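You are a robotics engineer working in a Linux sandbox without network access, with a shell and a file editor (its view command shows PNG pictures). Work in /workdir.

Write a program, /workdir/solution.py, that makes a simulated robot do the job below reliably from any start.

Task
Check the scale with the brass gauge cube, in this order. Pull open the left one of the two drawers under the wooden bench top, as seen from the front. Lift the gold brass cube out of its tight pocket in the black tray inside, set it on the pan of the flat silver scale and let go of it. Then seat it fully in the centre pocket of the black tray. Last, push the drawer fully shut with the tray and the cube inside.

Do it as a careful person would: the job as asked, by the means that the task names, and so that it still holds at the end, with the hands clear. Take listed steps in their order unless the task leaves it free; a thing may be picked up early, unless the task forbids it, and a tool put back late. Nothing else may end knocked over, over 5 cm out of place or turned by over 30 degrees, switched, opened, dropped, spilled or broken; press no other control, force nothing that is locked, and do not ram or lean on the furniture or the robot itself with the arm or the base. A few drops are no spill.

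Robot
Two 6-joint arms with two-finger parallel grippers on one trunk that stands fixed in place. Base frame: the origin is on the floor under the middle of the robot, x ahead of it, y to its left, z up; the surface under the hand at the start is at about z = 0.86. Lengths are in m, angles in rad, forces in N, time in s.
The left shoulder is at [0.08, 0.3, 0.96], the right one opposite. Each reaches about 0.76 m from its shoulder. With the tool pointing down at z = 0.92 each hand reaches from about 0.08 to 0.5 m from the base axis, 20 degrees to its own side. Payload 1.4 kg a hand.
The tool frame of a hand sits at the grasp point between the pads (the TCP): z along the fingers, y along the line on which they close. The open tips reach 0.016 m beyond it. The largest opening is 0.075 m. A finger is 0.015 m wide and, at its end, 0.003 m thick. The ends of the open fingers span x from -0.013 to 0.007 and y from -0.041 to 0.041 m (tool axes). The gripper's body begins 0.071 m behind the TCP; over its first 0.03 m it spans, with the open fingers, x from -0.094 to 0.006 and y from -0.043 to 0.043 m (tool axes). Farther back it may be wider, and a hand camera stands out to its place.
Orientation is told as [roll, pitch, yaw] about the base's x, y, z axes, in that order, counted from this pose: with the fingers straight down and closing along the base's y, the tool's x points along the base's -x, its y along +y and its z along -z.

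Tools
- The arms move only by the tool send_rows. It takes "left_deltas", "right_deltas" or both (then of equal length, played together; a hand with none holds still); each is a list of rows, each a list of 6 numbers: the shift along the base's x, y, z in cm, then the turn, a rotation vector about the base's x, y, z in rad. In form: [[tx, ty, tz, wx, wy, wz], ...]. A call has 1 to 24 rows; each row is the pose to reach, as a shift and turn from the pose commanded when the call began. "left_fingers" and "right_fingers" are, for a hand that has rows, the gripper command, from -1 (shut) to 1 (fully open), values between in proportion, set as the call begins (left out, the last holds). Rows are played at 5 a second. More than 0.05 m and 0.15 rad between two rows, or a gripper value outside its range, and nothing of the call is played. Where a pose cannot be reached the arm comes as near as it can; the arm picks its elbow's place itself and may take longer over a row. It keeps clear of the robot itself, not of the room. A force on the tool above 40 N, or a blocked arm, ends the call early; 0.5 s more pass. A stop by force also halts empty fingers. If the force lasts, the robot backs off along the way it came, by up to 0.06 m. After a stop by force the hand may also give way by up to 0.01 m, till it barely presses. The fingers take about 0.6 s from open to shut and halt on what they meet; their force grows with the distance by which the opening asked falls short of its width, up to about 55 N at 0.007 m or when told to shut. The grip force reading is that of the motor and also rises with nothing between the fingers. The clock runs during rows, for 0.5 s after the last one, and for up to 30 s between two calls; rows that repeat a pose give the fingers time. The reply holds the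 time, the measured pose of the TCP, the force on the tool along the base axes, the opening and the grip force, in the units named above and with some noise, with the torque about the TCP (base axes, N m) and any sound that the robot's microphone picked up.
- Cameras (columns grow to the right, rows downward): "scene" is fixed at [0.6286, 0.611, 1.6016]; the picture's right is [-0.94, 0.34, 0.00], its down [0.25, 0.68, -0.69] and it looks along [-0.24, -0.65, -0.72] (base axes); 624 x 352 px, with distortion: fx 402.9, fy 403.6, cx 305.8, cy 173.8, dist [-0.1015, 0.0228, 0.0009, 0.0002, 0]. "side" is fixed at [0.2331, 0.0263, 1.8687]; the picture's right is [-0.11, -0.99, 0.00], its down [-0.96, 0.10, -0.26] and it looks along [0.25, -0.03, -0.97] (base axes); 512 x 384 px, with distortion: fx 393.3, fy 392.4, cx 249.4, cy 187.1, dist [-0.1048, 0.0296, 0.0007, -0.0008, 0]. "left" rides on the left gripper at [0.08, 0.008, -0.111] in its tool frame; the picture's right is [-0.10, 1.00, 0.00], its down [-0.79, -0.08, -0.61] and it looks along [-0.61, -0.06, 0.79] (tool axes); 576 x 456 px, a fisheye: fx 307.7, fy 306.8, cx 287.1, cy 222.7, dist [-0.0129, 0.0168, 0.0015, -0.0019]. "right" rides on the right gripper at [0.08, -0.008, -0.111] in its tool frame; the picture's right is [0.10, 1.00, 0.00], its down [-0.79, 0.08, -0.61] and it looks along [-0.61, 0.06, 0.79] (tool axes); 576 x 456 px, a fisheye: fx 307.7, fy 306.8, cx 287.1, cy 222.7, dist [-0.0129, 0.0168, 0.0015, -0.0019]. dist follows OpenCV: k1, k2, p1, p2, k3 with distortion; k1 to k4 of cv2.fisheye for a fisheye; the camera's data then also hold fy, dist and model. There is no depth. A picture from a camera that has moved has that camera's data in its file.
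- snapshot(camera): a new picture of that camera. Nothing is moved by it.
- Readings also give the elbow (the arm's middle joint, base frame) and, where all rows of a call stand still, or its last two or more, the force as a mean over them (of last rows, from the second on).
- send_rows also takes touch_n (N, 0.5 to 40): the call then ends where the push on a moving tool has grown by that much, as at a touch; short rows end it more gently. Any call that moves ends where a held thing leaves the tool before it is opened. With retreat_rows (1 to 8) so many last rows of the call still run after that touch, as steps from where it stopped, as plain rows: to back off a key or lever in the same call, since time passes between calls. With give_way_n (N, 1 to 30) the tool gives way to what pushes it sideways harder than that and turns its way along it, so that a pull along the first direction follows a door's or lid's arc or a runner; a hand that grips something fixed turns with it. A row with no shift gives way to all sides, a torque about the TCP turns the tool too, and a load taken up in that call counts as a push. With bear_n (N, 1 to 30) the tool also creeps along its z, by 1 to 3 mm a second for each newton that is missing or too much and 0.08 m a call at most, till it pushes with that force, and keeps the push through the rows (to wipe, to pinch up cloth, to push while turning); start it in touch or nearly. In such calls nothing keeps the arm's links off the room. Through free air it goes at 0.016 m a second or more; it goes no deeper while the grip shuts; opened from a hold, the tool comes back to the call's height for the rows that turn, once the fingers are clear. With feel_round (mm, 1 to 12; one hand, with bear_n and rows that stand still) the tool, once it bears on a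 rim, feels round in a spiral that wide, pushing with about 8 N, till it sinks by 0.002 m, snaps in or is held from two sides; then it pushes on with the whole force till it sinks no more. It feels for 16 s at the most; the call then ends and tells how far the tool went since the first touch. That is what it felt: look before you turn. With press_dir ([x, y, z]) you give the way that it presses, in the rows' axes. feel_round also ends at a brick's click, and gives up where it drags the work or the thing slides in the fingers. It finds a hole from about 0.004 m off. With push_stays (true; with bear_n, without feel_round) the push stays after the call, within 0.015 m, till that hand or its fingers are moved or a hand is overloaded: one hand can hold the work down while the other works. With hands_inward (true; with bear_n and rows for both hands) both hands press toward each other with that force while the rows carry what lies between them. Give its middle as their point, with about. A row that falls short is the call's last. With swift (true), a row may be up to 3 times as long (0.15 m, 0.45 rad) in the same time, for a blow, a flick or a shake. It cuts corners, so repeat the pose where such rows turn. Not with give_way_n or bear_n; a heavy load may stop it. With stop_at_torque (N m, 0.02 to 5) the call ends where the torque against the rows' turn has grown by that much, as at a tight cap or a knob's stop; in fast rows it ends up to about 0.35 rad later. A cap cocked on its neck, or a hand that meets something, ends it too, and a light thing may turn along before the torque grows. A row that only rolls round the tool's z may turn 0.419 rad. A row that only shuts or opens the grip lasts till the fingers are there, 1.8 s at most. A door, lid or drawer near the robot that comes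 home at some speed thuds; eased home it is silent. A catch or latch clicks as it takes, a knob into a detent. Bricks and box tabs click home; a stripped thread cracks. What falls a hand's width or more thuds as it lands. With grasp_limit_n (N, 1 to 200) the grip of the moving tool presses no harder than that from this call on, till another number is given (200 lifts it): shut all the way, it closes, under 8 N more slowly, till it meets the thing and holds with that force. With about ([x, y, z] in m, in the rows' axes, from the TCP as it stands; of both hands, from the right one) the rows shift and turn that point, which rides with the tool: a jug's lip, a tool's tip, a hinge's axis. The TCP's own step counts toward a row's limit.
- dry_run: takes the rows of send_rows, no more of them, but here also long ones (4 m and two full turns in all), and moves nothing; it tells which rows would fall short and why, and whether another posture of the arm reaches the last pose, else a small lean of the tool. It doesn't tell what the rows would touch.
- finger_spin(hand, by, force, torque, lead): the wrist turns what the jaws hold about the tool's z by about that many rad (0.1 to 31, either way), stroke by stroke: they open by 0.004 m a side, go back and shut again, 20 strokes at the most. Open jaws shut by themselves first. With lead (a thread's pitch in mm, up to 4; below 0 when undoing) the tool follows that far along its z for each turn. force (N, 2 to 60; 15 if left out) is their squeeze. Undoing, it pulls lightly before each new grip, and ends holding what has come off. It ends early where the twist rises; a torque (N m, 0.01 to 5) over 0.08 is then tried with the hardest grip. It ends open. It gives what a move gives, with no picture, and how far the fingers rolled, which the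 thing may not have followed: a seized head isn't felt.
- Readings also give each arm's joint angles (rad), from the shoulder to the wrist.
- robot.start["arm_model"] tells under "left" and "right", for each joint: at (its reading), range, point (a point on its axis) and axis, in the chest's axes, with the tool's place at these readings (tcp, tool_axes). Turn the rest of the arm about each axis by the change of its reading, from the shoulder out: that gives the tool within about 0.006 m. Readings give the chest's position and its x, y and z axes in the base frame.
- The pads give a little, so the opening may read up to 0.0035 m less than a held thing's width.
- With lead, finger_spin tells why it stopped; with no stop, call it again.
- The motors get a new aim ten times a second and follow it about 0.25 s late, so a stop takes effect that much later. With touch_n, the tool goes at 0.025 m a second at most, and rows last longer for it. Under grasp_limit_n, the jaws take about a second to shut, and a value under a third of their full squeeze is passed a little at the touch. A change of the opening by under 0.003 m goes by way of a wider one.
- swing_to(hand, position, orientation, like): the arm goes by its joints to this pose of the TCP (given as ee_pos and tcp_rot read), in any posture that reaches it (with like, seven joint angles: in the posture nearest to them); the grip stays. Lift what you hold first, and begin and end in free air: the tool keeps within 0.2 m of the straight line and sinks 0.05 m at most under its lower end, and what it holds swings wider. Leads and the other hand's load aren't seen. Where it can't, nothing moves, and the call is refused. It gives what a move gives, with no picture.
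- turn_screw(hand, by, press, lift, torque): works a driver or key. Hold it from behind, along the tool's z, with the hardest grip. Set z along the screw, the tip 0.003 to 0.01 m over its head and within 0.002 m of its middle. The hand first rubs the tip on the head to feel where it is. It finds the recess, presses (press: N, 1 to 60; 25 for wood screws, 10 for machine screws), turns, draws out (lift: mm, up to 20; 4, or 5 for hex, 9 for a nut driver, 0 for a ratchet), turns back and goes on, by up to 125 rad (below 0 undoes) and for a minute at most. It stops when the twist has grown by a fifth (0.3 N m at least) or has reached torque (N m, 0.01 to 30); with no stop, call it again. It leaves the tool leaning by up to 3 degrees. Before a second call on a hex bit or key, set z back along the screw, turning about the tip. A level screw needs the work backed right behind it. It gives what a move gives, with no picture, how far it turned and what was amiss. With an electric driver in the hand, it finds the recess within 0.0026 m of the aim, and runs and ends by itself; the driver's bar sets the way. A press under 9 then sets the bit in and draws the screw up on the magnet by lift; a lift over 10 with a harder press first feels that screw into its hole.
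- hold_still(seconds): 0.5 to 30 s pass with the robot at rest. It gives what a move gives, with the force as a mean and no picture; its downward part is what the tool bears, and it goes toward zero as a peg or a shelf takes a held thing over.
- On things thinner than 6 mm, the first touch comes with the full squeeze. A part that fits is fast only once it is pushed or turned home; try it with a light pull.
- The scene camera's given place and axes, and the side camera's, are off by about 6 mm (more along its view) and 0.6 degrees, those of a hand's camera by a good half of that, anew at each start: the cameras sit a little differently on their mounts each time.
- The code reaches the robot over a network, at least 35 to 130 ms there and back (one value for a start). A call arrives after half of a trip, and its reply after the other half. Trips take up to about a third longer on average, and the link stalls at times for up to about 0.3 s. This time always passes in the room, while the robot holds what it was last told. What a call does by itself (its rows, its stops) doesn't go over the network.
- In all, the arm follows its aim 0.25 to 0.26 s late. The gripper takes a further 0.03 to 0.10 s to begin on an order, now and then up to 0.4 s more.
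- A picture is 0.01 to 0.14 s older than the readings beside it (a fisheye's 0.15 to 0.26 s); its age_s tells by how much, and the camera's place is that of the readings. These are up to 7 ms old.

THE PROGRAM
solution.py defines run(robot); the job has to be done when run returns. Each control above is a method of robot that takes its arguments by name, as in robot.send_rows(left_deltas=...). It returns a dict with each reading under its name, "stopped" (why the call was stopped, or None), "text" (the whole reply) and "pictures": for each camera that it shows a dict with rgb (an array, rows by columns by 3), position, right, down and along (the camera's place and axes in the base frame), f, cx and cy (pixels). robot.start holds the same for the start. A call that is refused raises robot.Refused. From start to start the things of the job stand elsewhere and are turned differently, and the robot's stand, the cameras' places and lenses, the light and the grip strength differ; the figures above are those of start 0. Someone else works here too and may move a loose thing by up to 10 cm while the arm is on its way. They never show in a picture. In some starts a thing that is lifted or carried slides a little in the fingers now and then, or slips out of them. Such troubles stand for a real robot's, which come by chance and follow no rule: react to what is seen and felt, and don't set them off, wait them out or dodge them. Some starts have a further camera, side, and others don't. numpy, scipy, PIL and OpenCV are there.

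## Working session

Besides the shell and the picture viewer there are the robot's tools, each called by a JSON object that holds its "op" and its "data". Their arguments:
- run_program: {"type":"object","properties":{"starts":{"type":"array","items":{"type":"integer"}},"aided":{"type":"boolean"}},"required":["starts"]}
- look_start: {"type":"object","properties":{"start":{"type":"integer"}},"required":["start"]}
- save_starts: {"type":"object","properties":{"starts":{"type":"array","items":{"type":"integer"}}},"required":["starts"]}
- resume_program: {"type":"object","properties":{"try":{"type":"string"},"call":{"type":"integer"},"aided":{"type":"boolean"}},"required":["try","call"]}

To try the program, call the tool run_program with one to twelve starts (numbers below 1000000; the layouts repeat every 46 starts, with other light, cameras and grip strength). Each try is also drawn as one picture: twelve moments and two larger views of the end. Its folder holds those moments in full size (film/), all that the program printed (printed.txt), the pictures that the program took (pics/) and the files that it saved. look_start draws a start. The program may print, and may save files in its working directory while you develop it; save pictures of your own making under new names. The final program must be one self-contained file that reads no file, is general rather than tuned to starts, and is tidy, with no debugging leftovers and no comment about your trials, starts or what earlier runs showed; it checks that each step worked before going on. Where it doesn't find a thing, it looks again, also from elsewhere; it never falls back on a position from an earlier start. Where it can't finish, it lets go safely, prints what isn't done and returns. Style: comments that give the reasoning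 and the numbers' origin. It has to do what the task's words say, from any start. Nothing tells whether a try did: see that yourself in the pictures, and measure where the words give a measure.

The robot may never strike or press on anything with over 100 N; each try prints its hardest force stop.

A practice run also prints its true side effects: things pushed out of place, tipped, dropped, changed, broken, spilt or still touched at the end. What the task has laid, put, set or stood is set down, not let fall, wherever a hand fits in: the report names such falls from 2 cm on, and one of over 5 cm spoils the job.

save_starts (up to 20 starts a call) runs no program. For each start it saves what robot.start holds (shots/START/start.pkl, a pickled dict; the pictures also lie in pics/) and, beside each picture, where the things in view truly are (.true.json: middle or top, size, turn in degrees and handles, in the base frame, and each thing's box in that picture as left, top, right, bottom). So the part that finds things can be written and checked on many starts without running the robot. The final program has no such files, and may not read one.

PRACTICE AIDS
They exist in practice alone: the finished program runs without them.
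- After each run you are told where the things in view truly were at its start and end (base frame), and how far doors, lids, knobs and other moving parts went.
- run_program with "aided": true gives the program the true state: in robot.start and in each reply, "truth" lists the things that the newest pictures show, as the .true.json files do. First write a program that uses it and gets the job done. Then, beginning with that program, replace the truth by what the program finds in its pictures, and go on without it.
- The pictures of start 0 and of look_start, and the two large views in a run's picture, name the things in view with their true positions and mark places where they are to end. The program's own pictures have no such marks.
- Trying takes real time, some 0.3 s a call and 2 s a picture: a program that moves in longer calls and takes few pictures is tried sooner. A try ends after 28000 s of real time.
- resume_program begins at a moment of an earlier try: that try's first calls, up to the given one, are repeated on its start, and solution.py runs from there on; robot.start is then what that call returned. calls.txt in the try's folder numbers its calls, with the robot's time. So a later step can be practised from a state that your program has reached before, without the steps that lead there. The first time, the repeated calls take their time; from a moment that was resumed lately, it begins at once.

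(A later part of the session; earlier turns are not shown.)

```bash
cd /workdir && cat src/80_job.py
```

```text
# ---------------------------------------------------------------------------
# The job
# ---------------------------------------------------------------------------

LEAST_HELD_GAP = 0.018   # the pads give 0.0035 m; under this the cube is not between them
LEAST_EYE_HEIGHT = 0.03  # over a surface; from lower down it is seen too flat to measure on
LEAST_OPENING = 0.2      # of the drawer, for a hand to work between its front and the top


class Job:
    def __init__(self, robot):
        self.robot, self.room = robot, Room()
        self.arms = [Arm(robot, side, self.room) for side in SIGN]
        self.holder = None  # the arm that holds the cube
        self.held = None    # and the cube's pose in that tool's frame
        self.last_site = TRAY_TOP * UP  # where the cube was last seen or handled
        self.random = np.random.default_rng(0)
        self.missed = []    # arm and heading of the approaches that have failed in a row

    def persist(self, step, tries):
        """Run a step until it reports success, getting clear after each setback."""
        for _ in range(tries):
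            try:
                if step():
                    return
                last = "it was not seen to have worked"
            except Trouble as trouble:
                last = trouble
                print(f"Setback: {trouble}.")
                self.get_clear()
        raise Trouble(last)

    def get_clear(self):
        if self.holder is not None and self.holder.gap < LEAST_HELD_GAP:
            self.last_site, self.holder, self.missed = self.holder.tool.p, None, []
        self.room.cube = None
        for arm in self.arms:
            if not arm.parked and self.room.clearance(arm, arm.joints, arm.gap) < 0.03:
                if arm is not self.holder:
                    arm.grip(WORK_GAP)
                arm.withdraw(0.05)

    def let_go(self):
        """Put down what is held, right where it is, and fold the arms away."""
        arm = self.holder
        if arm is not None:
            arm.press(-UP, 3, 0.3)
            arm.grip(WORK_GAP, 6)
            self.holder = None
            arm.withdraw(0.08)
        for arm in self.arms:
            arm.park()

    # ----- Looking -----

    def look(self, arm):
        view = arm.look()
        if arm is self.holder:
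            self.check_hold()
            self.follow_slip(view)
            view.hide((view.tool @ self.held).place(corners([-CUBE / 2] * 3, [CUBE / 2] * 3)), 4)
        return view

    def follow_slip(self, view):
        """Note where the cube now sits in the fingers.  Between the pads it can only pivot."""
        cube = find_cube(view, view.tool @ self.held, 0.035, (DEG, 5 * DEG, DEG))
        if cube is not None:
            self.note_hold(view.tool, cube)

    def note_hold(self, tool, cube):
        held = tool.inverse() @ cube
        self.held = Pose(held.p, pointing(0, grip_tilt(held)).T)

    def check_hold(self):
        if self.holder.gap < LEAST_HELD_GAP:
            raise Trouble("the cube has slipped out of the fingers")

    def spot_cube(self, view, guess, span, lean, doubt, yaws=(0,)):
        """The pose of the standing cube, if it shows within span of guess.
        doubt is how well the view's height is known."""
        cube = find_cube(view, guess, span, lean, yaws)
        if cube is None:
            return None
        # Its range follows from its size and from the height it stands at: weigh the two.
        sight, error = unit(cube.p - view.eye), 0.02 * np.linalg.norm(cube.p - view.eye)
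        above = cube.p[2] - CUBE / 2 - self.room.stand_near(guess.p).footing(cube.p)
        self.last_site = cube.p
        return cube.shifted(-sight * above * sight[2] / (sight[2] ** 2 + (doubt / error) ** 2))

    def spot_stand(self, arm, view, stand, guess, span):
        """The pose of the tray or the scale, if it shows within span of guess.  The readings
        tell the hand's height to 0.02 m, so a fit that needs more than that is a false one."""
        seen = stand.find(view, guess, span)
        if seen is not None and abs(stand.top + seen.local(view.tool.p)[2] - arm.pose.p[2]) < 0.028:
            return seen
        return None

    def locate(self, arm, view, stand, seen):
        """Note where the tray or the scale was seen, measured from the bench's own edges."""
        from_tool = view.tool.inverse() @ seen
        register_level(view, seen, stand.top)
        register_top(view, 0.9)  # a part of that edge leaves shift and turn confused
        if stand is self.room.tray:
            register_walls(view, self.room.opening)
        stand.put(view.tool @ from_tool)
        arm.adopt(view.tool)
        apart = arm.bench.p - arm.other.bench.p  # up to 0.012 m of it may be that arm's own error
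        arm.other.bench = arm.other.bench.shifted(apart - np.clip(apart, -0.012, 0.012))

    def face(self, target, range_, tilt, unlike=None):
        """Bring the better placed hand to a view of target; gives that arm."""
        (_, pose), arm = min(((vantage(arm, target, range_, tilt * DEG, unlike), arm)
                              for arm in ([self.holder] if self.holder else self.arms)),
                             key=lambda offer: offer[0][0] + 0.3 * offer[1].parked)
        arm.other.park()
        arm.travel(arm.reading(pose), None if self.holder else FULL_GAP, self.holder is not None)
        return arm

    def survey(self, target, range_, tilt, again=True):
        """Look at target from some way off, for the tray or the scale and for the cube.
        Gives the view."""
        room, stand = self.room, self.room.stand_near(target)
        arm = self.face(target, range_, tilt)
        view, seen, bulk = self.look(arm), None, corners(*stand.boxes[0])
        if stand.lost:
            seen = self.spot_stand(arm, view, stand, upright([*target[:2], stand.top]), 0.22)
            if again and seen is not None and not view.covers(seen.place(bulk)):
                return self.survey(np.array([*seen.p[:2], stand.top]), range_, tilt, False)
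        elif view.covers(stand.pose.place(bulk)):
            seen = self.spot_stand(arm, view, stand, stand.pose, 0.14)
        if seen is not None:
            self.locate(arm, view, stand, seen)
        if self.holder is None and room.cube is None:
            room.cube = self.spot_cube(view, upright([*target[:2], stand.foot + CUBE / 2]), 0.45,
                                       (DEG, DEG, 15 * DEG), 0.02 if seen is None else 0.002,
                                       (0, 30, 60))
        return view

    def find_missing(self):
        """Look from one place after another until the tray, the scale and the cube are known."""
        room = self.room
        middle = (PANEL_BACK - room.opening) / 2 + 0.02
        lookouts = {  # x and y of the target, range, tilt
            room.tray: [(middle, -0.08, 0.38, 10), (middle, 0.15, 0.38, 25), (middle, -0.2, 0.3, 0),
                        (0.02, -0.1, 0.35, 45), (0.02, 0.15, 0.35, 45)],
            room.scale: [(0.13, -0.1, 0.33, 35), (0.13, 0.2, 0.42, 40), (0.13, -0.4, 0.42, 40)]}
        for stand, places in lookouts.items():
            if stand.pose is not None:  # first where it was last seen
                places.insert(0, (*stand.pose.p[:2], 0.3, places[0][3]))
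            for x, y, range_, tilt in places:
                if stand.lost:
                    self.survey(np.array([x, y, stand.top]), range_, tilt)
            if stand.lost:
                raise Trouble(f"the {stand.name} does not show")
        # A lost cube is looked for ever further from where it was last, at spots not yet seen.
        spots = room.open_spots()
        for _ in range(10):
            if room.cube or self.holder or not len(spots):
                break
            away = np.linalg.norm((spots - self.last_site) * [1, 1, 0.2], axis=1)
            target = spots[np.argmin(away)]
            view = self.survey(target, 0.33, 15 if target[2] < SLAB_BOTTOM else 35)
            seen = (room.in_sight(view.eye, spots) & (sample(view.free, view.project(spots)) > 0)
                    & (np.linalg.norm(spots - view.eye, axis=1) < 0.5) & (spots[:, 2] == target[2]))
            spots = spots[~seen & (np.linalg.norm(spots - target, axis=1) > 0.06)]
        if not (room.cube or self.holder):
            raise Trouble("the cube does not show")

    def take_bearings(self, arm, near, arrived=False):
        """Look, at work near this place, and set the arm's reckoning right by the tray or the
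        scale.  Gives the view, and how well its height is known."""
        view, stand = self.look(arm), self.room.stand_near(near)
        away = np.linalg.norm(near - stand.pose.p)
        # Once the hand is low beside it, the tray is seen too flat and small to improve on that.
        if (view.eye[2] - stand.top < LEAST_EYE_HEIGHT or (away > 0.1 and not arrived)
                or not (view.covers(stand.pose.p) and self.room.in_sight(view.eye, stand.pose.p))):
            return view, 0.005
        seen = self.spot_stand(arm, view, stand, stand.pose, 0.14 if arrived else 0)
        if seen is None:
            if arrived and away < 0.1:
                stand.lost = True
                raise Trouble(f"the {stand.name} is not where it was")
            return view, 0.01
        bench = squared(seen, stand.pose) @ stand.pose.inverse()
        drift = bench.local(view.tool.p) - view.tool.p
        if np.linalg.norm(drift[:2]) > 0.025 or abs(bench.yaw) > 8 * DEG:  # more than readings err
            self.locate(arm, view, stand, seen)
            raise Trouble(f"the {stand.name} has been moved")
        view.refer_to(bench)
        arm.adopt(view.tool)
        return view, 0.001 + 0.03 * away  # 2 degrees of lean

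    # ----- The drawer -----

    def survey_bench(self):
        """Find the bench's front and, along it, the drawer next to its left end."""
        left = self.arms[0]
        bench = register_roughly(View(self.robot.snapshot(camera="scene")["pictures"]["scene"]))
        for arm in self.arms:
            if arm.pose.p[2] < 1:
                arm.line(arm.aim.shifted(0.12 * UP), step=0.04)
        for swivel in np.array([0, 25, -25, -50]) * DEG:
            heading = swivel + (bench.yaw if bench else 0)
            lookout = Pose(np.array([0.3, 0.3, 1.08]), pointing(heading, 45 * DEG))
            left.travel(left.within_reach(lookout))
            view = left.look()
            view.refer_to(view.tool @ left.pose.inverse() @ (bench or ORIGIN))
            # The fixed camera knows the front's line better than a hand's does.
            front = bench or register_roughly(view)
            if front and register_left_end(view) and register_handle(view, 0.12):
                # The handle lies where the line of sight to it meets the front.
                reckoned = front.inverse() @ left.pose @ view.tool.inverse()
                eye, handle = reckoned.place([view.eye, HANDLE_HEIGHT * UP])
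                along = eye[1] + (handle[1] - eye[1]) * eye[0] / (eye[0] - handle[0])
                for arm in self.arms:
                    arm.bench = front @ upright(along * LEFTWARD)
                return
        raise Trouble("the bench's left drawer does not show")

    def sight_handle(self, arm, span):
        """Set the arm's reckoning right by the drawer's front; gives the shift along that."""
        view, was = arm.look(), arm.tool
        if not (register_front(view) and register_handle(view, span)):
            raise Trouble("the handle does not show")
        arm.adopt(view.tool)
        return was.p[1] - view.tool.p[1]

    def face_handle(self):
        """Bring the better placed hand in front of the handle; gives it and its way out."""
        for _ in range(4):
            (_, way), arm = max(((plan_pull(arm), arm) for arm in self.arms), key=lambda x: x[0][0])
            if not way:
                break
            arm.other.park()
            arm.travel(arm.reading(way[0].shifted(-0.1 * way[0].R[:, 2])), HANDLE_GAP)
            aside = self.sight_handle(arm, 0.15)
            other = arm.other.bench  # that arm has errors of its own, but needs the handle's place
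            arm.other.bench = other @ upright(other.local(arm.bench.p) * LEFTWARD)
            if abs(aside) < 0.03:
                return arm, way
        raise Trouble("the handle is out of reach")

    def open_drawer(self):
        room = self.room
        if room.opening > 0.02:  # left ajar by an earlier pull; the handle is found with it shut
            self.shut_drawer()
        self.survey_bench()
        arm, way = self.face_handle()
        inward, outward = way[0].R[:, 2], -arm.bench.R[:, 0]
        try:
            arm.settle(arm.reading(way[0].shifted(-0.05 * inward)), 0.004)
            self.sight_handle(arm, 0.012)
            arm.settle(arm.reading(way[0].shifted(-0.03 * inward)), 0.004)
            arm.settle(arm.reading(way[0]), 0.004, step=0.005)
            arm.grip(0, 8, grasp_limit_n=20)
            if not 0.007 < arm.gap < 0.02:  # the bar is 0.012 m thick
                raise Trouble("the fingers missed the handle")
            start = arm.pose.p
            arm.adopt(Pose(way[0].p, arm.tool.R))
            if arm.follow([arm.reading(pose) for pose in way[:2] + way[2:-2:2] + way[-2:]]):
                arm.haul(arm.pose.p + outward * (arm.tool.p[0] - way[-1].p[0]))
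            # The soft wrist stretches, so the drawer trails the reading by about a centimetre.
            room.slide_to(max((arm.pose.p - start) @ outward - 0.01, 0))
            if arm.gap < 0.007 or room.opening < LEAST_OPENING:
                raise Trouble("the drawer did not come out with the hand")
        finally:
            arm.grip(0.035)
            arm.line(arm.aim.shifted(-0.05 * arm.aim.R[:, 2]))
        return True

    def slide_drawer(self, to):
        """Move the open drawer by its rim."""
        room = self.room
        (cost, way), arm = min(((plan_slide(arm, to), arm) for arm in self.arms),
                               key=lambda x: x[0][0])
        if cost > OUT_OF_THE_QUESTION:
            raise Trouble("the drawer's rim is out of reach")
        arm.other.park()
        arm.travel(arm.reading(way[0]), FULL_GAP)
        try:
            arm.settle(arm.reading(way[1].shifted(-0.008 * UP)), 0.004)
            arm.grip(0, 8, grasp_limit_n=30)
            if not 0.002 < arm.gap < 0.025:  # the walls are 0.004 m thick, the panel 0.02 m
                raise Trouble("the fingers missed the drawer's rim")
            start, inward = arm.pose.p, arm.bench.R[:, 0]
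            arm.haul(start + (room.opening - to) * inward)
            room.slide_to(room.opening + (start - arm.pose.p) @ inward)
        finally:
            arm.grip(FULL_GAP)
            arm.line(arm.aim.shifted(0.06 * UP))

    def shut_drawer(self):
        room = self.room
        for opening in room.opening * np.linspace(1, 0.5, 6):
            # Reckon with the drawer standing 0.015 m further out than is thought.
            (cost, way), arm = min(((plan_push(arm, opening + 0.015), arm) for arm in self.arms),
                                   key=lambda x: x[0][0] + 0.3 * x[1].parked)
            if cost < 12:
                break
        else:
            raise Trouble("the drawer's front is out of reach")
        if opening < room.opening:
            self.slide_drawer(opening - 0.02)
        arm.other.park()
        inward = arm.bench.R[:, 0]
        arm.travel(arm.reading(way[0]), 0.0)
        if not arm.line(arm.reading(way[1]), step=0.01):
            room.slide_to(min(room.opening + 0.03, DRAWER_TRAVEL))
            raise Trouble("the hand was stopped as it came down in front of the drawer")
        arm.clicks = 0
        try:
            # The last 0.03 m go by force, so that the drawer comes home without being rammed.
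            way[-1] = way[-1].shifted(-0.03 * FORWARD)
            if arm.line(*map(arm.reading, way[2:]), step=0.008):
                for _ in range(3):
                    if not arm.clicks:
                        arm.press(inward, 8)
            if not arm.clicks:
                raise Trouble("the drawer's catch was not heard to take")
            arm.press(inward, 3)  # the catch takes a few millimetres before the end
        finally:
            room.slide_to(0.0 if arm.clicks else max(PANEL_FRONT - arm.tool.place(TIP)[0], 0))
            arm.line(arm.pose.shifted(-(0.1 if arm.clicks else 0.02) * inward))
        return True

    # ----- The cube -----

    def shunning(self, arm, sites):
        """A cost, by [site, face, tilt], for headings at which this arm has just failed."""
        return sum(5 * (abs(wrapped(sites.headings[..., None] - heading)) < 30 * DEG)
                   for failed, heading in self.missed if failed is arm)

    def best_grip(self, weighed):
        """(cost, arm, heading, tilt) of the grip that suits what is to follow."""
        room, cube = self.room, self.room.cube
        # Outside the tray the jaws may close somewhat askew: they square the cube up.
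        in_tray = distance(room.tray.pose.local(cube.p), TRAY) < 0
        skews = np.zeros(1) if in_tray else np.arange(-24, 25, 8) * DEG
        here = Sites(room, [cube @ upright((0, 0, 0), skew) for skew in skews])
        costs = here.taking(destinations(room, weighed)) + (skews[:, None, None] / (5 * DEG)) ** 2
        for index, arm in enumerate(self.arms):
            costs[index] += 0.3 * arm.parked + self.shunning(arm, here)
        index, skew, face, tilt = cheapest(costs)
        return costs.min(), self.arms[index], here.headings[skew, face], TILTS[tilt]

    def make_room(self, weighed):
        """Move the drawer if the work is much easier at another opening."""
        room = self.room
        now, costs = room.opening, {}
        # The arms disagree by a centimetre; the hopeful one at worst ends with a light touch.
        widest = max(widest_opening(arm.bench) for arm in self.arms) + 0.008
        for opening in np.maximum([now, widest, now - 0.05, now - 0.1], LEAST_OPENING):
            room.slide_to(opening)
            costs[opening] = self.best_grip(weighed)[0] + 5 * (opening != now)
        room.slide_to(now)
        best = min(costs, key=costs.get)
        if abs(best - now) > 0.012:
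            self.slide_drawer(best)
            room.cube, room.tray.lost = None, True
            self.find_missing()

    def pick(self, weighed):
        room = self.room
        cost, arm, heading, tilt = self.best_grip(weighed)
        if cost > 12:
            self.make_room(weighed)
            cost, arm, heading, tilt = self.best_grip(weighed)
        if cost > OUT_OF_THE_QUESTION:
            raise Trouble("no grip on the cube is within reach")
        self.missed.append((arm, heading))
        cube, room.cube = squared(room.cube, upright((0, 0, 0), heading)), None
        goal = Pose(*gripping(cube.p, heading, tilt))
        skew, planned = wrapped(heading - cube.yaw), cube.yaw
        arm.other.park()
        arm.travel(arm.reading(goal.shifted(STAND_OFF * backing(goal.R))), WORK_GAP)
        for count, back in enumerate((0.06, 0.025, 0, 0, 0)):
            view, doubt = self.take_bearings(arm, cube.p, count == 0)
            # Where part of the cube may be hidden, the bearings alone lead to it.
            foot = cube.p + corners((-0.02, -0.02, -CUBE / 2), (0.02, 0.02, -CUBE / 2))
            if view.eye[2] > foot[0, 2] + LEAST_EYE_HEIGHT and room.in_sight(view.eye, foot).all():
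                # Flat views tell the cube's turn badly; only steeper ones may change the heading.
                steep = tilt < 38 * DEG
                lean = np.array([1, 1, 12 if steep else 4]) * DEG
                seen = self.spot_cube(view, cube, 0.05, lean, doubt)
                if seen is not None:
                    cube = upright(seen.p, seen.yaw if steep else planned)
                elif back:  # at the last, from low down, another cube may hide it
                    raise Trouble("the cube is not where it was")
                if abs(wrapped(cube.yaw - planned)) > 20 * DEG:
                    raise Trouble("the cube has been turned")
            goal = Pose(*gripping(cube.p, cube.yaw + skew, tilt))
            goal = arm.reading(goal.shifted(back * backing(goal.R)))
            if not back and np.linalg.norm(goal.p - arm.pose.p) < 0.004:
                break
            if (not arm.settle(goal, 0.003 + back / 10)
                    or (not back and arm.pose.p[2] - goal.p[2] > CUBE / 2)):
                raise Trouble("the hand was stopped on its way to the cube")
        arm.grip(0, 8, grasp_limit_n=40)
        if not LEAST_HELD_GAP < arm.gap < CUBE + 0.003:
            raise Trouble("the fingers did not close squarely on the cube")
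        self.holder, self.missed = arm, []
        self.note_hold(arm.tool, upright(cube.p, cube.yaw + skew))
        arm.lift(0.008)  # out of its pocket, if it is in one
        arm.nudge(arm.pose.shifted(0.02 * UP))
        self.check_hold()
        arm.withdraw(0.045)
        self.look(arm)

    def carrying(self, cube):
        """The holder's reading at which the held cube has this pose."""
        return self.holder.reading(cube @ self.held.inverse())

    def land(self, cube):
        """Bring the held cube to this pose by eye, looking from ever nearer, until it bears."""
        arm, back = self.holder, backing((cube @ self.held.inverse()).R)
        arm.travel(self.carrying(cube.shifted(STAND_OFF * back)), loaded=True)
        for count, offset in enumerate((0.05 * back, 0.025 * UP, 0.01 * UP)):
            self.take_bearings(arm, cube.p, count == 0)
            if not arm.settle(self.carrying(cube.shifted(offset)), 0.003 if count else 0.006):
                self.check_hold()
                raise Trouble("the hand was stopped on its way with the cube")
        arm.press(-UP, 4)

    def release(self, place):
        """Let go of the cube at this place, back off, and see how it stands."""
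        self.check_hold()
        arm, self.holder, self.missed = self.holder, None, []
        self.last_site = place.p
        arm.grip(WORK_GAP, 6)
        arm.lift(0.01)  # the fingertips may have sunk onto the surface, and must not drag it
        arm.withdraw(0.09)
        view, doubt = self.take_bearings(arm, place.p)
        self.room.cube = self.spot_cube(view, place, 0.04, (DEG, DEG, 4 * DEG), doubt)

    def seat(self, place, slant):
        """Bring the held cube into the pocket.  Its play, 0.0015 m, is less than the arm can
        be steered to.  So one corner of the cube goes in first, and slides into a corner of
        the pocket; let go there, it rocks flat.  Gives the place, which the loose tray takes
        along as it gives way."""
        arm, tray = self.holder, self.room.tray
        tools = [tipped(place, slant, side) @ self.held.inverse() for side in (1, -1)]
        side = (1, -1)[np.argmin(strain(arm, *map(np.array, zip(*tools)), WORK_GAP))]
        signs = np.array([-np.sign(slant), side, 0])
        # The corner comes down 0.008 m from the pocket's walls, so that it cannot miss.
        self.land(tipped(place, slant, side).shifted(-0.0065 * place.R @ signs))
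        arm.line(arm.aim.shifted(0.004 * UP))  # the lighter it bears, the less it drags the tray
        for _ in range(6):
            before = arm.bench
            _, doubt = self.take_bearings(arm, place.p)
            # Here a drift of the bearings is the tray's own.
            drift = before.local(arm.bench.p) * [1, 1, 0]
            arm.bench = arm.bench.shifted(-before.R @ drift)
            tray.pose, place = tray.pose.shifted(drift), place.shifted(drift)
            corner = place.local((arm.tool @ self.held).place(CUBE / 2 * (signs - UP)))
            if corner[2] + CUBE / 2 - doubt > POCKET_DEPTH / 2:
                raise Trouble("the cube's corner is not in the pocket")
            # Once it meets one wall, a slanting push would only drag the tray along.
            gaps = (POCKET_SIDE / 2 + doubt - corner * signs) * abs(signs)
            if gaps.max() < 0.0035:
                break
            arm.shove(arm.bench.R @ place.R * signs, gaps * (gaps > 0.003))
        return place

    def on_pan(self):
        cube = self.room.scale.pose.local(self.room.cube.p)
        return np.all(abs(cube - PAN_MIDDLE)[:2] < PAN_SIZE / 2 - CUBE / 2) and cube[2] > 0

    def in_pocket(self):
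        """Whether the cube is seen, from two sides, to sit flat in the centre pocket."""
        place = pocket(self.room.tray.pose)
        if np.linalg.norm(self.room.cube.p - place.p) > POCKET_PITCH / 2:
            return False
        # Glints may mislead from some sides, so no two inspections use the same ones.
        views, heading = [], self.random.uniform(0, np.pi)
        for _ in range(2):
            view, doubt = self.take_bearings(self.face(place.p, 0.2, 30, heading), place.p, True)
            if doubt >= 0.005:
                raise Trouble("the centre pocket does not show")
            views.append(view)
            heading = np.arctan2(*(place.p - view.eye)[1::-1])
        return is_seated(views, place)

    def set_down(self, weighed):
        """Set the held cube down at the best next site."""
        room, arm = self.room, self.holder
        onward = destinations(room, weighed)
        costs = [sites.setting(self.arms.index(arm), grip_tilt(self.held))
                 + self.shunning(arm, sites) for sites in onward]
        choice = np.argmin([cost.min() for cost in costs])
        sites, (site, face, tilt) = onward[choice], cheapest(costs[choice])
        if costs[choice].min() > OUT_OF_THE_QUESTION:
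            raise Trouble("no place to set the cube down is within reach")
        place = upright(sites.cubes[site].p, sites.headings[site, face])
        slant = TILTS[tilt] - grip_tilt(self.held)
        self.missed.append((arm, place.yaw))
        if sites.exact:
            place = self.seat(place, slant)
        else:
            self.land(tipped(place, slant))
        self.release(place)

    def move_cube(self, weighed):
        """Take the cube one leg on, to the pan or, once it is weighed, to the centre pocket.
        Tells whether it is seen to stand there, with the hand clear."""
        self.find_missing()
        if self.holder is None:
            if weighed and self.in_pocket():
                return True
            self.pick(weighed)
        self.set_down(weighed)
        self.find_missing()
        return not weighed and self.on_pan()
```

```bash
cd /workdir && cat src/30_vision.py src/35_finding.py
```

```text
# ---------------------------------------------------------------------------
# Pictures
# ---------------------------------------------------------------------------

# The corners of one finger in the tool's frame, with y counted from its pad.
FINGER = np.array([[0.007, 0, 0.016], [-0.013, 0, 0.016], [0.007, 0.003, 0.016],
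                   [-0.013, 0.003, 0.016], [0.007, 0.022, -0.045], [-0.032, 0, -0.014],
                   [0.007, 0, -0.058], [0.007, 0.022, -0.058], [-0.09, 0, -0.038],
                   [-0.09, 0.022, -0.038]])


class View:
    """One picture, with the place of its camera and of the tool that carries that.  These
    start out as the robot reckons them; for a fixed camera the base stands for the tool."""

    def __init__(self, picture, tool=ORIGIN, gap=None):
        self.tool = tool
        self.eye = np.array(picture["position"], float)
        self.axes = np.array([picture[name] for name in ("right", "down", "along")], float)
        self.focal = np.array([picture["f"], picture.get("fy", picture["f"])])
        self.middle = np.array([picture["cx"], picture["cy"]])
        self.dist = np.r_[picture.get("dist", []), np.zeros(5)][:5]
        self.fisheye = picture.get("model") == "fisheye"
        rgb = cv2.GaussianBlur(picture["rgb"].astype(np.float32), (0, 0), 0.6)
        self.free = np.pad(np.ones((rgb.shape[0] - 6, rgb.shape[1] - 6), np.float32), 3)
        if self.fisheye:  # the lens leaves the picture's corners black
            rows, columns = np.indices(self.free.shape)
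            self.free[np.hypot(columns - self.middle[0], rows - self.middle[1]) > 315] = 0
        # Over a quarter of any picture is grey (gripper, drawer, floor): that shows its cast.
        red, _, blue = rgb[self.free > 0].T + 1
        cast = np.sqrt(np.percentile(red / blue, 25))
        self.rgb = rgb * np.float32([1 / cast, 1, cast])
        red, green, blue = np.moveaxis(self.rgb, -1, 0)
        # Shadows scale a picture, so edges are weighed by ratios: the log of the
        # brightness, and the share of red over blue (0 for grey, 0.2 for wood).
        self.light = np.log((red + green + blue) / 3 + 8)
        self.warmth = (red - blue) / (red + blue + 16)
        self.wood = np.log(np.maximum(red - blue, 0) + 25)
        self.whole = self.free.copy()
        if gap is not None:
            for side in (1, -1):
                self.hide(tool.place((FINGER + [0, gap / 2, 0]) * [1, side, 1]))
            self.hide(tool.place(corners((-0.094, -0.06, -0.11), (0.007, 0.06, -0.055))))

    def refer_to(self, frame):
        """From now on, tell this view in another frame (which is given in the present one)."""
        self.eye, self.axes = frame.local(self.eye), self.axes @ frame.R
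        self.tool = frame.inverse() @ self.tool

    def project(self, points):
        x, y, z = np.moveaxis((np.asarray(points, float) - self.eye) @ self.axes.T, -1, 0)
        k = self.dist
        if self.fisheye:
            radius = np.maximum(np.hypot(x, y), 1e-9)
            angle = np.arctan2(radius, z)
            s = angle * (1 + np.polyval([k[3], k[2], k[1], k[0], 0], angle ** 2)) / radius
            flat, ahead = np.stack([x * s, y * s], -1), angle < 1.7
        else:
            x, y = x / np.maximum(z, 1e-3), y / np.maximum(z, 1e-3)
            r2 = x * x + y * y
            s = 1 + np.polyval([k[4], k[1], k[0], 0], r2)
            flat = np.stack([x * s + 2 * k[2] * x * y + k[3] * (r2 + 2 * x * x),
                             y * s + 2 * k[3] * x * y + k[2] * (r2 + 2 * y * y)], -1)
            ahead = (z > 0.01) & (r2 < 2.5)
        return np.where(ahead[..., None], flat * self.focal + self.middle, -1000.0)

    def ray(self, pixel):
        K = np.array([[self.focal[0], 0, self.middle[0]], [0, self.focal[1], self.middle[1]],
                      [0, 0, 1]])
        pixel = np.array(pixel, float).reshape(1, 1, 2)
        flat = (cv2.fisheye.undistortPoints(pixel, K, self.dist[:4]) if self.fisheye
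                else cv2.undistortPoints(pixel, K, self.dist))
        return unit(np.r_[flat.ravel(), 1] @ self.axes)

    def covers(self, points):
        return sample(self.whole, self.project(np.atleast_2d(points))).min() > 0

    def hide(self, solid, rim=6):
        """Mark what lies behind a convex solid as unusable; the rim (px) allows for
        the camera's seat on its mount."""
        mix = np.linspace(0, 1, 6)[:, None, None, None]  # a fisheye bends the edges
        pixels = self.project(mix * solid + (1 - mix) * solid[:, None]).reshape(-1, 2)
        pixels = pixels[pixels[:, 0] > -1000].round().astype(np.int32)
        if len(pixels):
            hull = cv2.convexHull(pixels)
            cv2.fillConvexPoly(self.free, hull, 0)
            cv2.polylines(self.free, [hull], True, 0, 2 * rim + 1)


def sample(image, pixels):
    """The image's values at an array of (column, row) pairs; zero outside it."""
    grid = np.asarray(pixels, np.float32).reshape(len(pixels), -1, 2)
    values = cv2.remap(image, grid, None, cv2.INTER_LINEAR)
    return values.reshape(pixels.shape[:-1] + image.shape[2:])


def find_rectangle(view, image, step, size, guess, span, yaws, cell=0.002):
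    """Search the level plane through guess for a rectangle that is lower in image than its
    surroundings, by about step.  Gives its pose and the share of its outline that shows."""
    half = np.round(np.array(size) / 2 / cell).astype(int)
    strip, count = 4, int(span / cell)
    x, y = [np.arange(-n, n + 1) * cell for n in half + count + strip]
    grid = np.stack(np.broadcast_arrays(x[:, None], y, 0.0), -1)
    best = (guess, 0.0)
    for yaw in yaws:
        frame = upright(guess.p, guess.yaw + yaw)
        pixels = view.project(frame.place(grid))
        values, free = sample(image, pixels), sample(view.free, pixels)
        score = 0
        for axis, side in itertools.product((0, 1), (1, -1)):
            out, back = (np.roll(values, -s * side * strip // 2, axis) for s in (1, -1))
            rise = np.clip((out - back) / step, -0.5, 1)
            rise *= np.roll(free, strip // 2, axis) * np.roll(free, -strip // 2, axis)
            length = 2 * half[1 - axis] + 1
            along = cv2.blur(rise, (length, 3) if axis == 0 else (3, length))
            score = score + np.roll(along, -side * half[axis], axis) / 4
        inner = tuple(slice(n + strip, -n - strip) for n in half)
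        at = np.unravel_index(np.argmax(score[inner]), score[inner].shape)
        if score[inner][at] > best[1]:
            best = (Pose(frame.place(grid[inner][at]), frame.R), float(score[inner][at]))
    return best


def edge(start, end, rising, step, count, layer=0):
    """Rows of (point, direction, the way in which the image rises across it, usual rise,
    layer of the image in which it shows)."""
    start, end = np.array(start, float), np.array(end, float)
    points = start + (np.arange(count)[:, None] + 0.5) / count * (end - start)
    return np.c_[points, np.tile(np.r_[unit(end - start), rising, step, layer], (count, 1))]


def edge_profiles(view, image, usable, edges, pose, reach):
    """For each edge point in view: how clear an edge (0 to 1) lies at each half pixel across
    it, out to reach, and how many pixels it moves across by a shift and a turn of the model."""
    points, usual, layers = edges[:, :3], edges[:, 9:10], edges[:, 10].astype(int)
    pixels = view.project(pose.place(points))
    nudged = view.project(pose.place(points[:, None] + 1e-4 * np.eye(3)))
    jacobian = (nudged - pixels[:, None]) / 1e-4
    along, rising = (np.einsum("nk,nkp->np", edges[:, k:k + 3], jacobian) for k in (3, 6))
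    along = unit(along)
    across = unit(rising - along * np.sum(rising * along, -1, keepdims=True))
    line = pixels[:, None] + np.arange(-reach - 1, reach + 1.01, 0.5)[:, None] * across[:, None]
    profile = sample(image, line + along[:, None]) + sample(image, line - along[:, None])
    profile = np.atleast_3d(profile)[np.arange(len(edges)), :, layers]
    free = sample(usable, line) > 0.99
    rise = np.maximum(profile[:, 4:] - profile[:, :-4], 0) * free[:, 4:] * free[:, :-4] / 2
    seen, slopes = free[:, 2 * reach + 2], np.einsum("nkp,np->nk", jacobian, across)
    # The ratio keeps a harsh edge from outweighing faint ones, and leaves each peak in place.
    clear = np.float32(rise / (rise + usual / 2))
    return clear[seen], np.c_[slopes, np.cross(points, slopes)][seen]


def fit_edges(view, image, edges_from, guess, shift, lean, reach, usable=None):
    """Move a model from guess until its edges lie on the picture's.  shift and lean say how
    far off the guess may be, per axis of the model, and reach how far that is in pixels.
    A swarm of poses is scattered ever less widely over ever less blurred edges, and the best
    are kept.  Gives the pose and its support, the share of its edge points that show."""
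    spread = np.r_[np.broadcast_to(shift, 3), np.broadcast_to(lean, 3)]
    random, swarm = np.random.default_rng(0), np.zeros((40, 6))
    for blur in np.geomspace(reach / 4, 0.15, 18):
        change = swarm[0]
        pose = guess @ Pose(change[:3], turn(change[3:]))
        clear, slopes = edge_profiles(view, image, view.free if usable is None else usable,
                                      edges_from(pose.local(view.eye)), pose, reach)
        if len(clear) < 15:
            return guess, 0.0
        width = 2 * int(blur) + 1
        table = cv2.blur(cv2.dilate(clear, np.ones((1, width))), (width, 1))
        stiffness = slopes.T @ slopes / len(slopes) / blur ** 2 + np.diag(spread ** -2.0)
        steps = random.multivariate_normal(np.zeros(6), np.linalg.inv(stiffness), (20, 40))
        swarm = (swarm + steps * np.linspace(0, 1.5, 20)[:, None, None]).reshape(-1, 6)
        columns = 2 * ((swarm - change) @ slopes.T + reach)
        cells = np.stack(np.broadcast_arrays(columns, np.arange(len(clear))), -1)
        scores = sample(table, cells).mean(1)
        swarm = swarm[np.argsort(0.002 * np.sum((swarm / spread) ** 2, 1) - scores)[:40]]
    change = swarm.mean(0)
    return guess @ Pose(change[:3], turn(change[3:])), float(np.mean(clear[:, 2 * reach] > 0.4))


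def slide_edges(view, image, edges, shifts, yaws=(0.0,), width=0.002, pivot=None):
    """Try a model at each shift, and at each yaw about pivot or the tool.  Gives the pose at which
    its edges show best, and how well, from 0 to 1; edges mostly out of view count for less."""
    best = (ORIGIN, 0.0)
    for yaw in yaws:
        frame = pivoted(view.tool.p if pivot is None else pivot, about(2, yaw))
        points = edges[:, :3] + shifts[:, None]
        high, low = (view.project(frame.place(points + sign * width * edges[:, 6:9]))
                     for sign in (1, -1))
        seen = sample(view.free, high) * sample(view.free, low)
        rise = np.tanh((sample(image, high) - sample(image, low)) / edges[:, 9])
        scores = np.sum(rise * seen, 1) / np.maximum(seen.sum(1), len(edges) / 3)
        if scores.max() > best[1]:
            best = (frame @ upright(shifts[np.argmax(scores)]), float(scores.max()))
    return best


SIDES = [(np.array([x, y, 0.0]), np.array([-y, x, 0.0]))
         for x, y in ((1, 0), (0, 1), (-1, 0), (0, -1))]  # (outward, along) of a square


def tray_outline(eye):
    """The dark tray against the lighter floor.  Its sides and its pockets' walls are darker
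    still, where they face the eye; from above, the pockets' other rims show as faint lines."""
    edges, half, pixel = [], TRAY_SIDE / 2, np.linalg.norm(eye) / 300  # the focal length is 307 px
    for out, along in SIDES:
        def add(middle, reach, *rest):
            edges.append(edge(middle - along * reach, middle + along * reach, *rest))

        add(out * half, half, -out if eye @ out > half else out, 0.15, 20)
        if eye @ out > half:
            add(out * half - TRAY_THICKNESS * UP, half, out, 0.15, 20)
        for row, column in itertools.product((-1, 0, 1), repeat=2):
            rim = POCKET_PITCH * np.array([row, column, 0]) - out * POCKET_SIDE / 2
            if POCKET_DEPTH * unit(eye - rim) @ out > pixel:
                add(rim - POCKET_DEPTH * UP, 0.45 * POCKET_SIDE, out, 0.15, 4)
                add(rim, 0.45 * POCKET_SIDE, -out, 0.15, 4)
            elif unit(eye)[2] > 0.6:
                for rising in (out, -out):
                    add(rim + pixel * rising, 0.45 * POCKET_SIDE, rising, 0.04, 2)
    return np.vstack(edges)


def scale_outline(eye):
    """The grey plate against the wood, without its rounded corners."""
    edges, half = [], np.r_[np.array(SCALE_SIZE) / 2, 0]
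    for out, along in SIDES:
        middle = out * half - UP * SCALE_PLATE * (eye @ out > abs(out @ half))
        reach = along * (abs(along @ half) - 0.02)
        edges.append(edge(middle - reach, middle + reach, out, 0.05, 24))
    return np.vstack(edges)


def gold_patches(view):
    """Middles and areas (px) of the patches that have the colour of brass: both red and
    green far above blue.  On this measure wood stays under 0.22 and brass is over 0.35."""
    red, green, blue = np.moveaxis(view.rgb, -1, 0)
    gold = (np.minimum(red, 1.1 * green) - blue) / (red + blue + 16) * (red > 0.97 * green)
    count, labels, stats, _ = cv2.connectedComponentsWithStats((gold > 0.27).astype(np.uint8))
    patches = []
    for label in np.flatnonzero(stats[1:, cv2.CC_STAT_AREA] >= 12) + 1:
        # A glint bleaches part of a face, so take the patch's convex hull.
        hull = cv2.convexHull(cv2.findNonZero((labels == label).astype(np.uint8)))
        moments = cv2.moments(hull)
        if moments["m00"] > 0:
            patches.append((np.array([moments["m10"], moments["m01"]]) / moments["m00"],
                            moments["m00"] + cv2.arcLength(hull, True) / 2))
    return patches


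def fit_cube(view, guess, shift, lean):
    """Fit the cube's outline, and the creases between its faces, to the picture."""
    red, green, blue = np.moveaxis(view.rgb, -1, 0)
    radius = np.linalg.norm(view.project(guess.p + CUBE * view.axes[0]) - view.project(guess.p))
    angles = np.linspace(0, 2 * np.pi, 60)
    ring = view.project(guess.p) + 1.1 * radius * np.c_[np.cos(angles), np.sin(angles)]
    # Linear in the colours, so that blur does not shift its edges, and at most zero on the
    # background.  A face that mirrors a lamp turns white, and counts by its brightness.
    warmth = max(np.percentile(sample(view.warmth, ring), 85), 0.1)
    gold = np.maximum(red - blue - warmth * (red + blue),
                      0.6 * (green - 1.6 * np.percentile(sample(green, ring), 80)))
    normals = np.vstack([np.eye(3), -np.eye(3)])
    top = np.argmax(normals @ guess.R[2])

    def cube_edges(eye):
        facing = np.sum(unit(eye - normals * CUBE / 2) * normals, 1)
        edges = []
        for a, b in itertools.permutations(range(6), 2):
            along, out = np.cross(normals[a], normals[b]), normals[a] + normals[b]
            if facing[a] < 0 or not along.any():
                continue
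            axis, half = out * (CUBE / 2 - CUBE_ROUNDING - CUBE_DARK_RIM), along * CUBE * 0.42
            if facing[b] < 0:
                sideways = unit(np.cross(eye - axis, along))
                middle = axis + CUBE_ROUNDING * sideways * np.sign(sideways @ out)
                edges.append(edge(middle - half, middle + half, -out, 12, 8))
            elif a == top and min(facing[a], facing[b]) > 0.2:
                # The lamps glint along the top's rounded edges, above the duller sides.
                middle = out * (CUBE / 2 - CUBE_DARK_RIM)
                edges.append(edge(middle - half, middle + half, normals[a] - normals[b], 30, 8, 1))
        return np.vstack(edges)

    return fit_edges(view, np.dstack([gold, green]), cube_edges, guess, shift, lean,
                     int(0.4 * radius) + 3, view.whole)


# ---------------------------------------------------------------------------
# Finding the things.  Poses go in and come out in the frame that the view is told in.
# ---------------------------------------------------------------------------

def find_flat(view, image, step, size, outline, guess, span):
    """Fit a flat thing that lies at guess, or within span of it: (pose, support)."""
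    # A hand's camera is up to some centimetres and degrees off its reckoned pose.
    starts = [guess] + [find_rectangle(view, image, step, size, guess.shifted(rise * UP), span,
                                       np.arange(-40, 46, 10) * DEG, max(size) / 70)[0]
                        for rise in (-0.025, 0, 0.025) if span]
    reach = int(np.clip(0.025 * view.focal[0] / np.linalg.norm(guess.p - view.eye), 8, 48))
    fits = [fit_edges(view, image, outline, start, 0.015 if span else 0.008, 3 * DEG, reach)
            for start in starts]

    def merit(fit):
        """Other lines may match too, but as a rule at a wrong height, aslant, or elsewhere."""
        shift, axes = guess.inverse() @ fit[0]
        return (fit[1] - 4 * abs(shift[2]) - np.linalg.norm(axes[:2, 2])
                - 0.12 * (np.linalg.norm(shift[:2]) > 0.025))

    return max(fits, key=merit)


def find_tray(view, guess, span):
    """The cubes in it hide up to a third of its edges."""
    pose, support = find_flat(view, view.light, 0.25, [TRAY_SIDE] * 2, tray_outline, guess, span)
    return pose if support > 0.6 else None


def find_scale(view, guess, span):
    """Other things on the bench may match three of its sides, so nearly all must show."""
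    # Blue things are cooler than the wood too, and must not pass for the grey plate.
    image = np.where(cv2.erode(view.warmth, np.ones((5, 5))) < -0.18, np.float32(0.3), view.warmth)
    pose, support = find_flat(view, image, 0.12, SCALE_SIZE, scale_outline, guess, span)
    return pose if support > 0.85 else None


def find_cube(view, guess, span, lean, yaws=(0,)):
    """Look for the cube within span of guess, and turned from it by about lean, per axis,
    around one of yaws (degrees).  Its range comes from its apparent size, to about 2 %."""
    best, up = (None, 0.6), guess.R[:, 2]
    for pixel, area in gold_patches(view):
        ray = view.ray(pixel)
        way = up if ray @ up < -0.3 else ray  # a flat view cannot be ranged by the height
        reach = (guess.p - view.eye) @ way / (ray @ way)
        middle = view.eye + reach * ray
        face = (view.focal[0] * CUBE / reach) ** 2
        if reach < 0 or np.linalg.norm(middle - guess.p) > span or not 0.15 < area / face < 3:
            continue
        for yaw in yaws:
            cube, support = fit_cube(view, Pose(middle, guess.R @ about(2, yaw * DEG)),
                                     0.06 * reach, lean)
            # Other yellow things fit only at a range that puts them at the wrong height.
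            if support > best[1] and abs((cube.p - guess.p) @ up) < 0.04:
                best = (cube, support)
    return best[0]


def is_seated(views, place):
    """Whether the cube sits flat in the pocket, where its pose would be place, by views from
    two sides.  With one edge on the rim it would lean by at least 7 degrees; it can lie flat
    on the rim only if it is far off the pocket, or turned by over 10 degrees."""
    ways, leans = [], []
    for view in views:
        cube = find_cube(view, place, 0.025, 6 * DEG)
        if cube is None:
            return False
        sight = unit(cube.p - view.eye)
        if (np.linalg.norm(np.cross(cube.p - place.p, sight)) > 0.004
                or abs(wrapped(cube.yaw - place.yaw, np.pi / 2)) > 9 * DEG):
            return False
        # A lean across the line of sight shows to a degree, one along it only to three; and
        # since the rim hides its foot, the cube seems to lean toward the camera by 1.5 degrees.
        along = unit(sight * [1, 1, 0])
        ways += [along / 3, np.cross(UP, along)]
        leans += [way @ (cube.R[:, 2] + 1.5 * DEG * along) for way in ways[-2:]]
    return np.linalg.norm(np.linalg.lstsq(ways, leans, rcond=None)[0]) < 3.8 * DEG


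def squared(pose, like):
    """The one of a square thing's four poses that is turned least from like."""
    quarters = np.round((like.inverse() @ pose).yaw / (np.pi / 2))
    return Pose(pose.p, pose.R @ about(2, -quarters * np.pi / 2))


# Finding the bench.  Each of these refers the view to the bench's frame, as far as it can.

SHIFTS = np.arange(-0.04, 0.041, 0.002)[:, None]


def register_level(view, seen, height):
    """By a thing that was seen with this pose, but is known to lie level at this height."""
    level = pivoted(view.tool.p, seen.R @ about(2, -seen.yaw))
    view.refer_to(level @ upright((level.local(seen.p)[2] - height) * UP))


def register_top(view, least):
    """By the front edge of the wooden top, if at least this share of it shows."""
    height = SLAB_BOTTOM if view.eye[0] < BENCH_EDGE else BENCH_TOP
    slab = edge((BENCH_EDGE, -0.4, height), (BENCH_EDGE, 0.4, height), (1, 0, 1), 0.08, 80)
    pose, score = slide_edges(view, view.warmth, slab, SHIFTS * FORWARD,
                              np.arange(-5, 5.1, 0.5) * DEG)
    if score > least:
        view.refer_to(pose)


def register_walls(view, opening):
    """By the open drawer's side walls: their inner faces are darker than tops and floor."""
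    front, walls = PANEL_BACK - opening + 0.03, []
    for side in (1, -1):
        y = side * DRAWER_HALF_WIDTH
        walls += [edge((front, y, WALL_TOP), (-0.04, y, WALL_TOP), (0, side, 0), 0.1, 30),
                  edge((front, y, DRAWER_FLOOR), (-0.04, y, DRAWER_FLOOR), (0, -side, 0), 0.1, 30)]
    pose, score = slide_edges(view, view.light, np.vstack(walls), SHIFTS * LEFTWARD)
    if score > 0.4:
        view.refer_to(pose)
```

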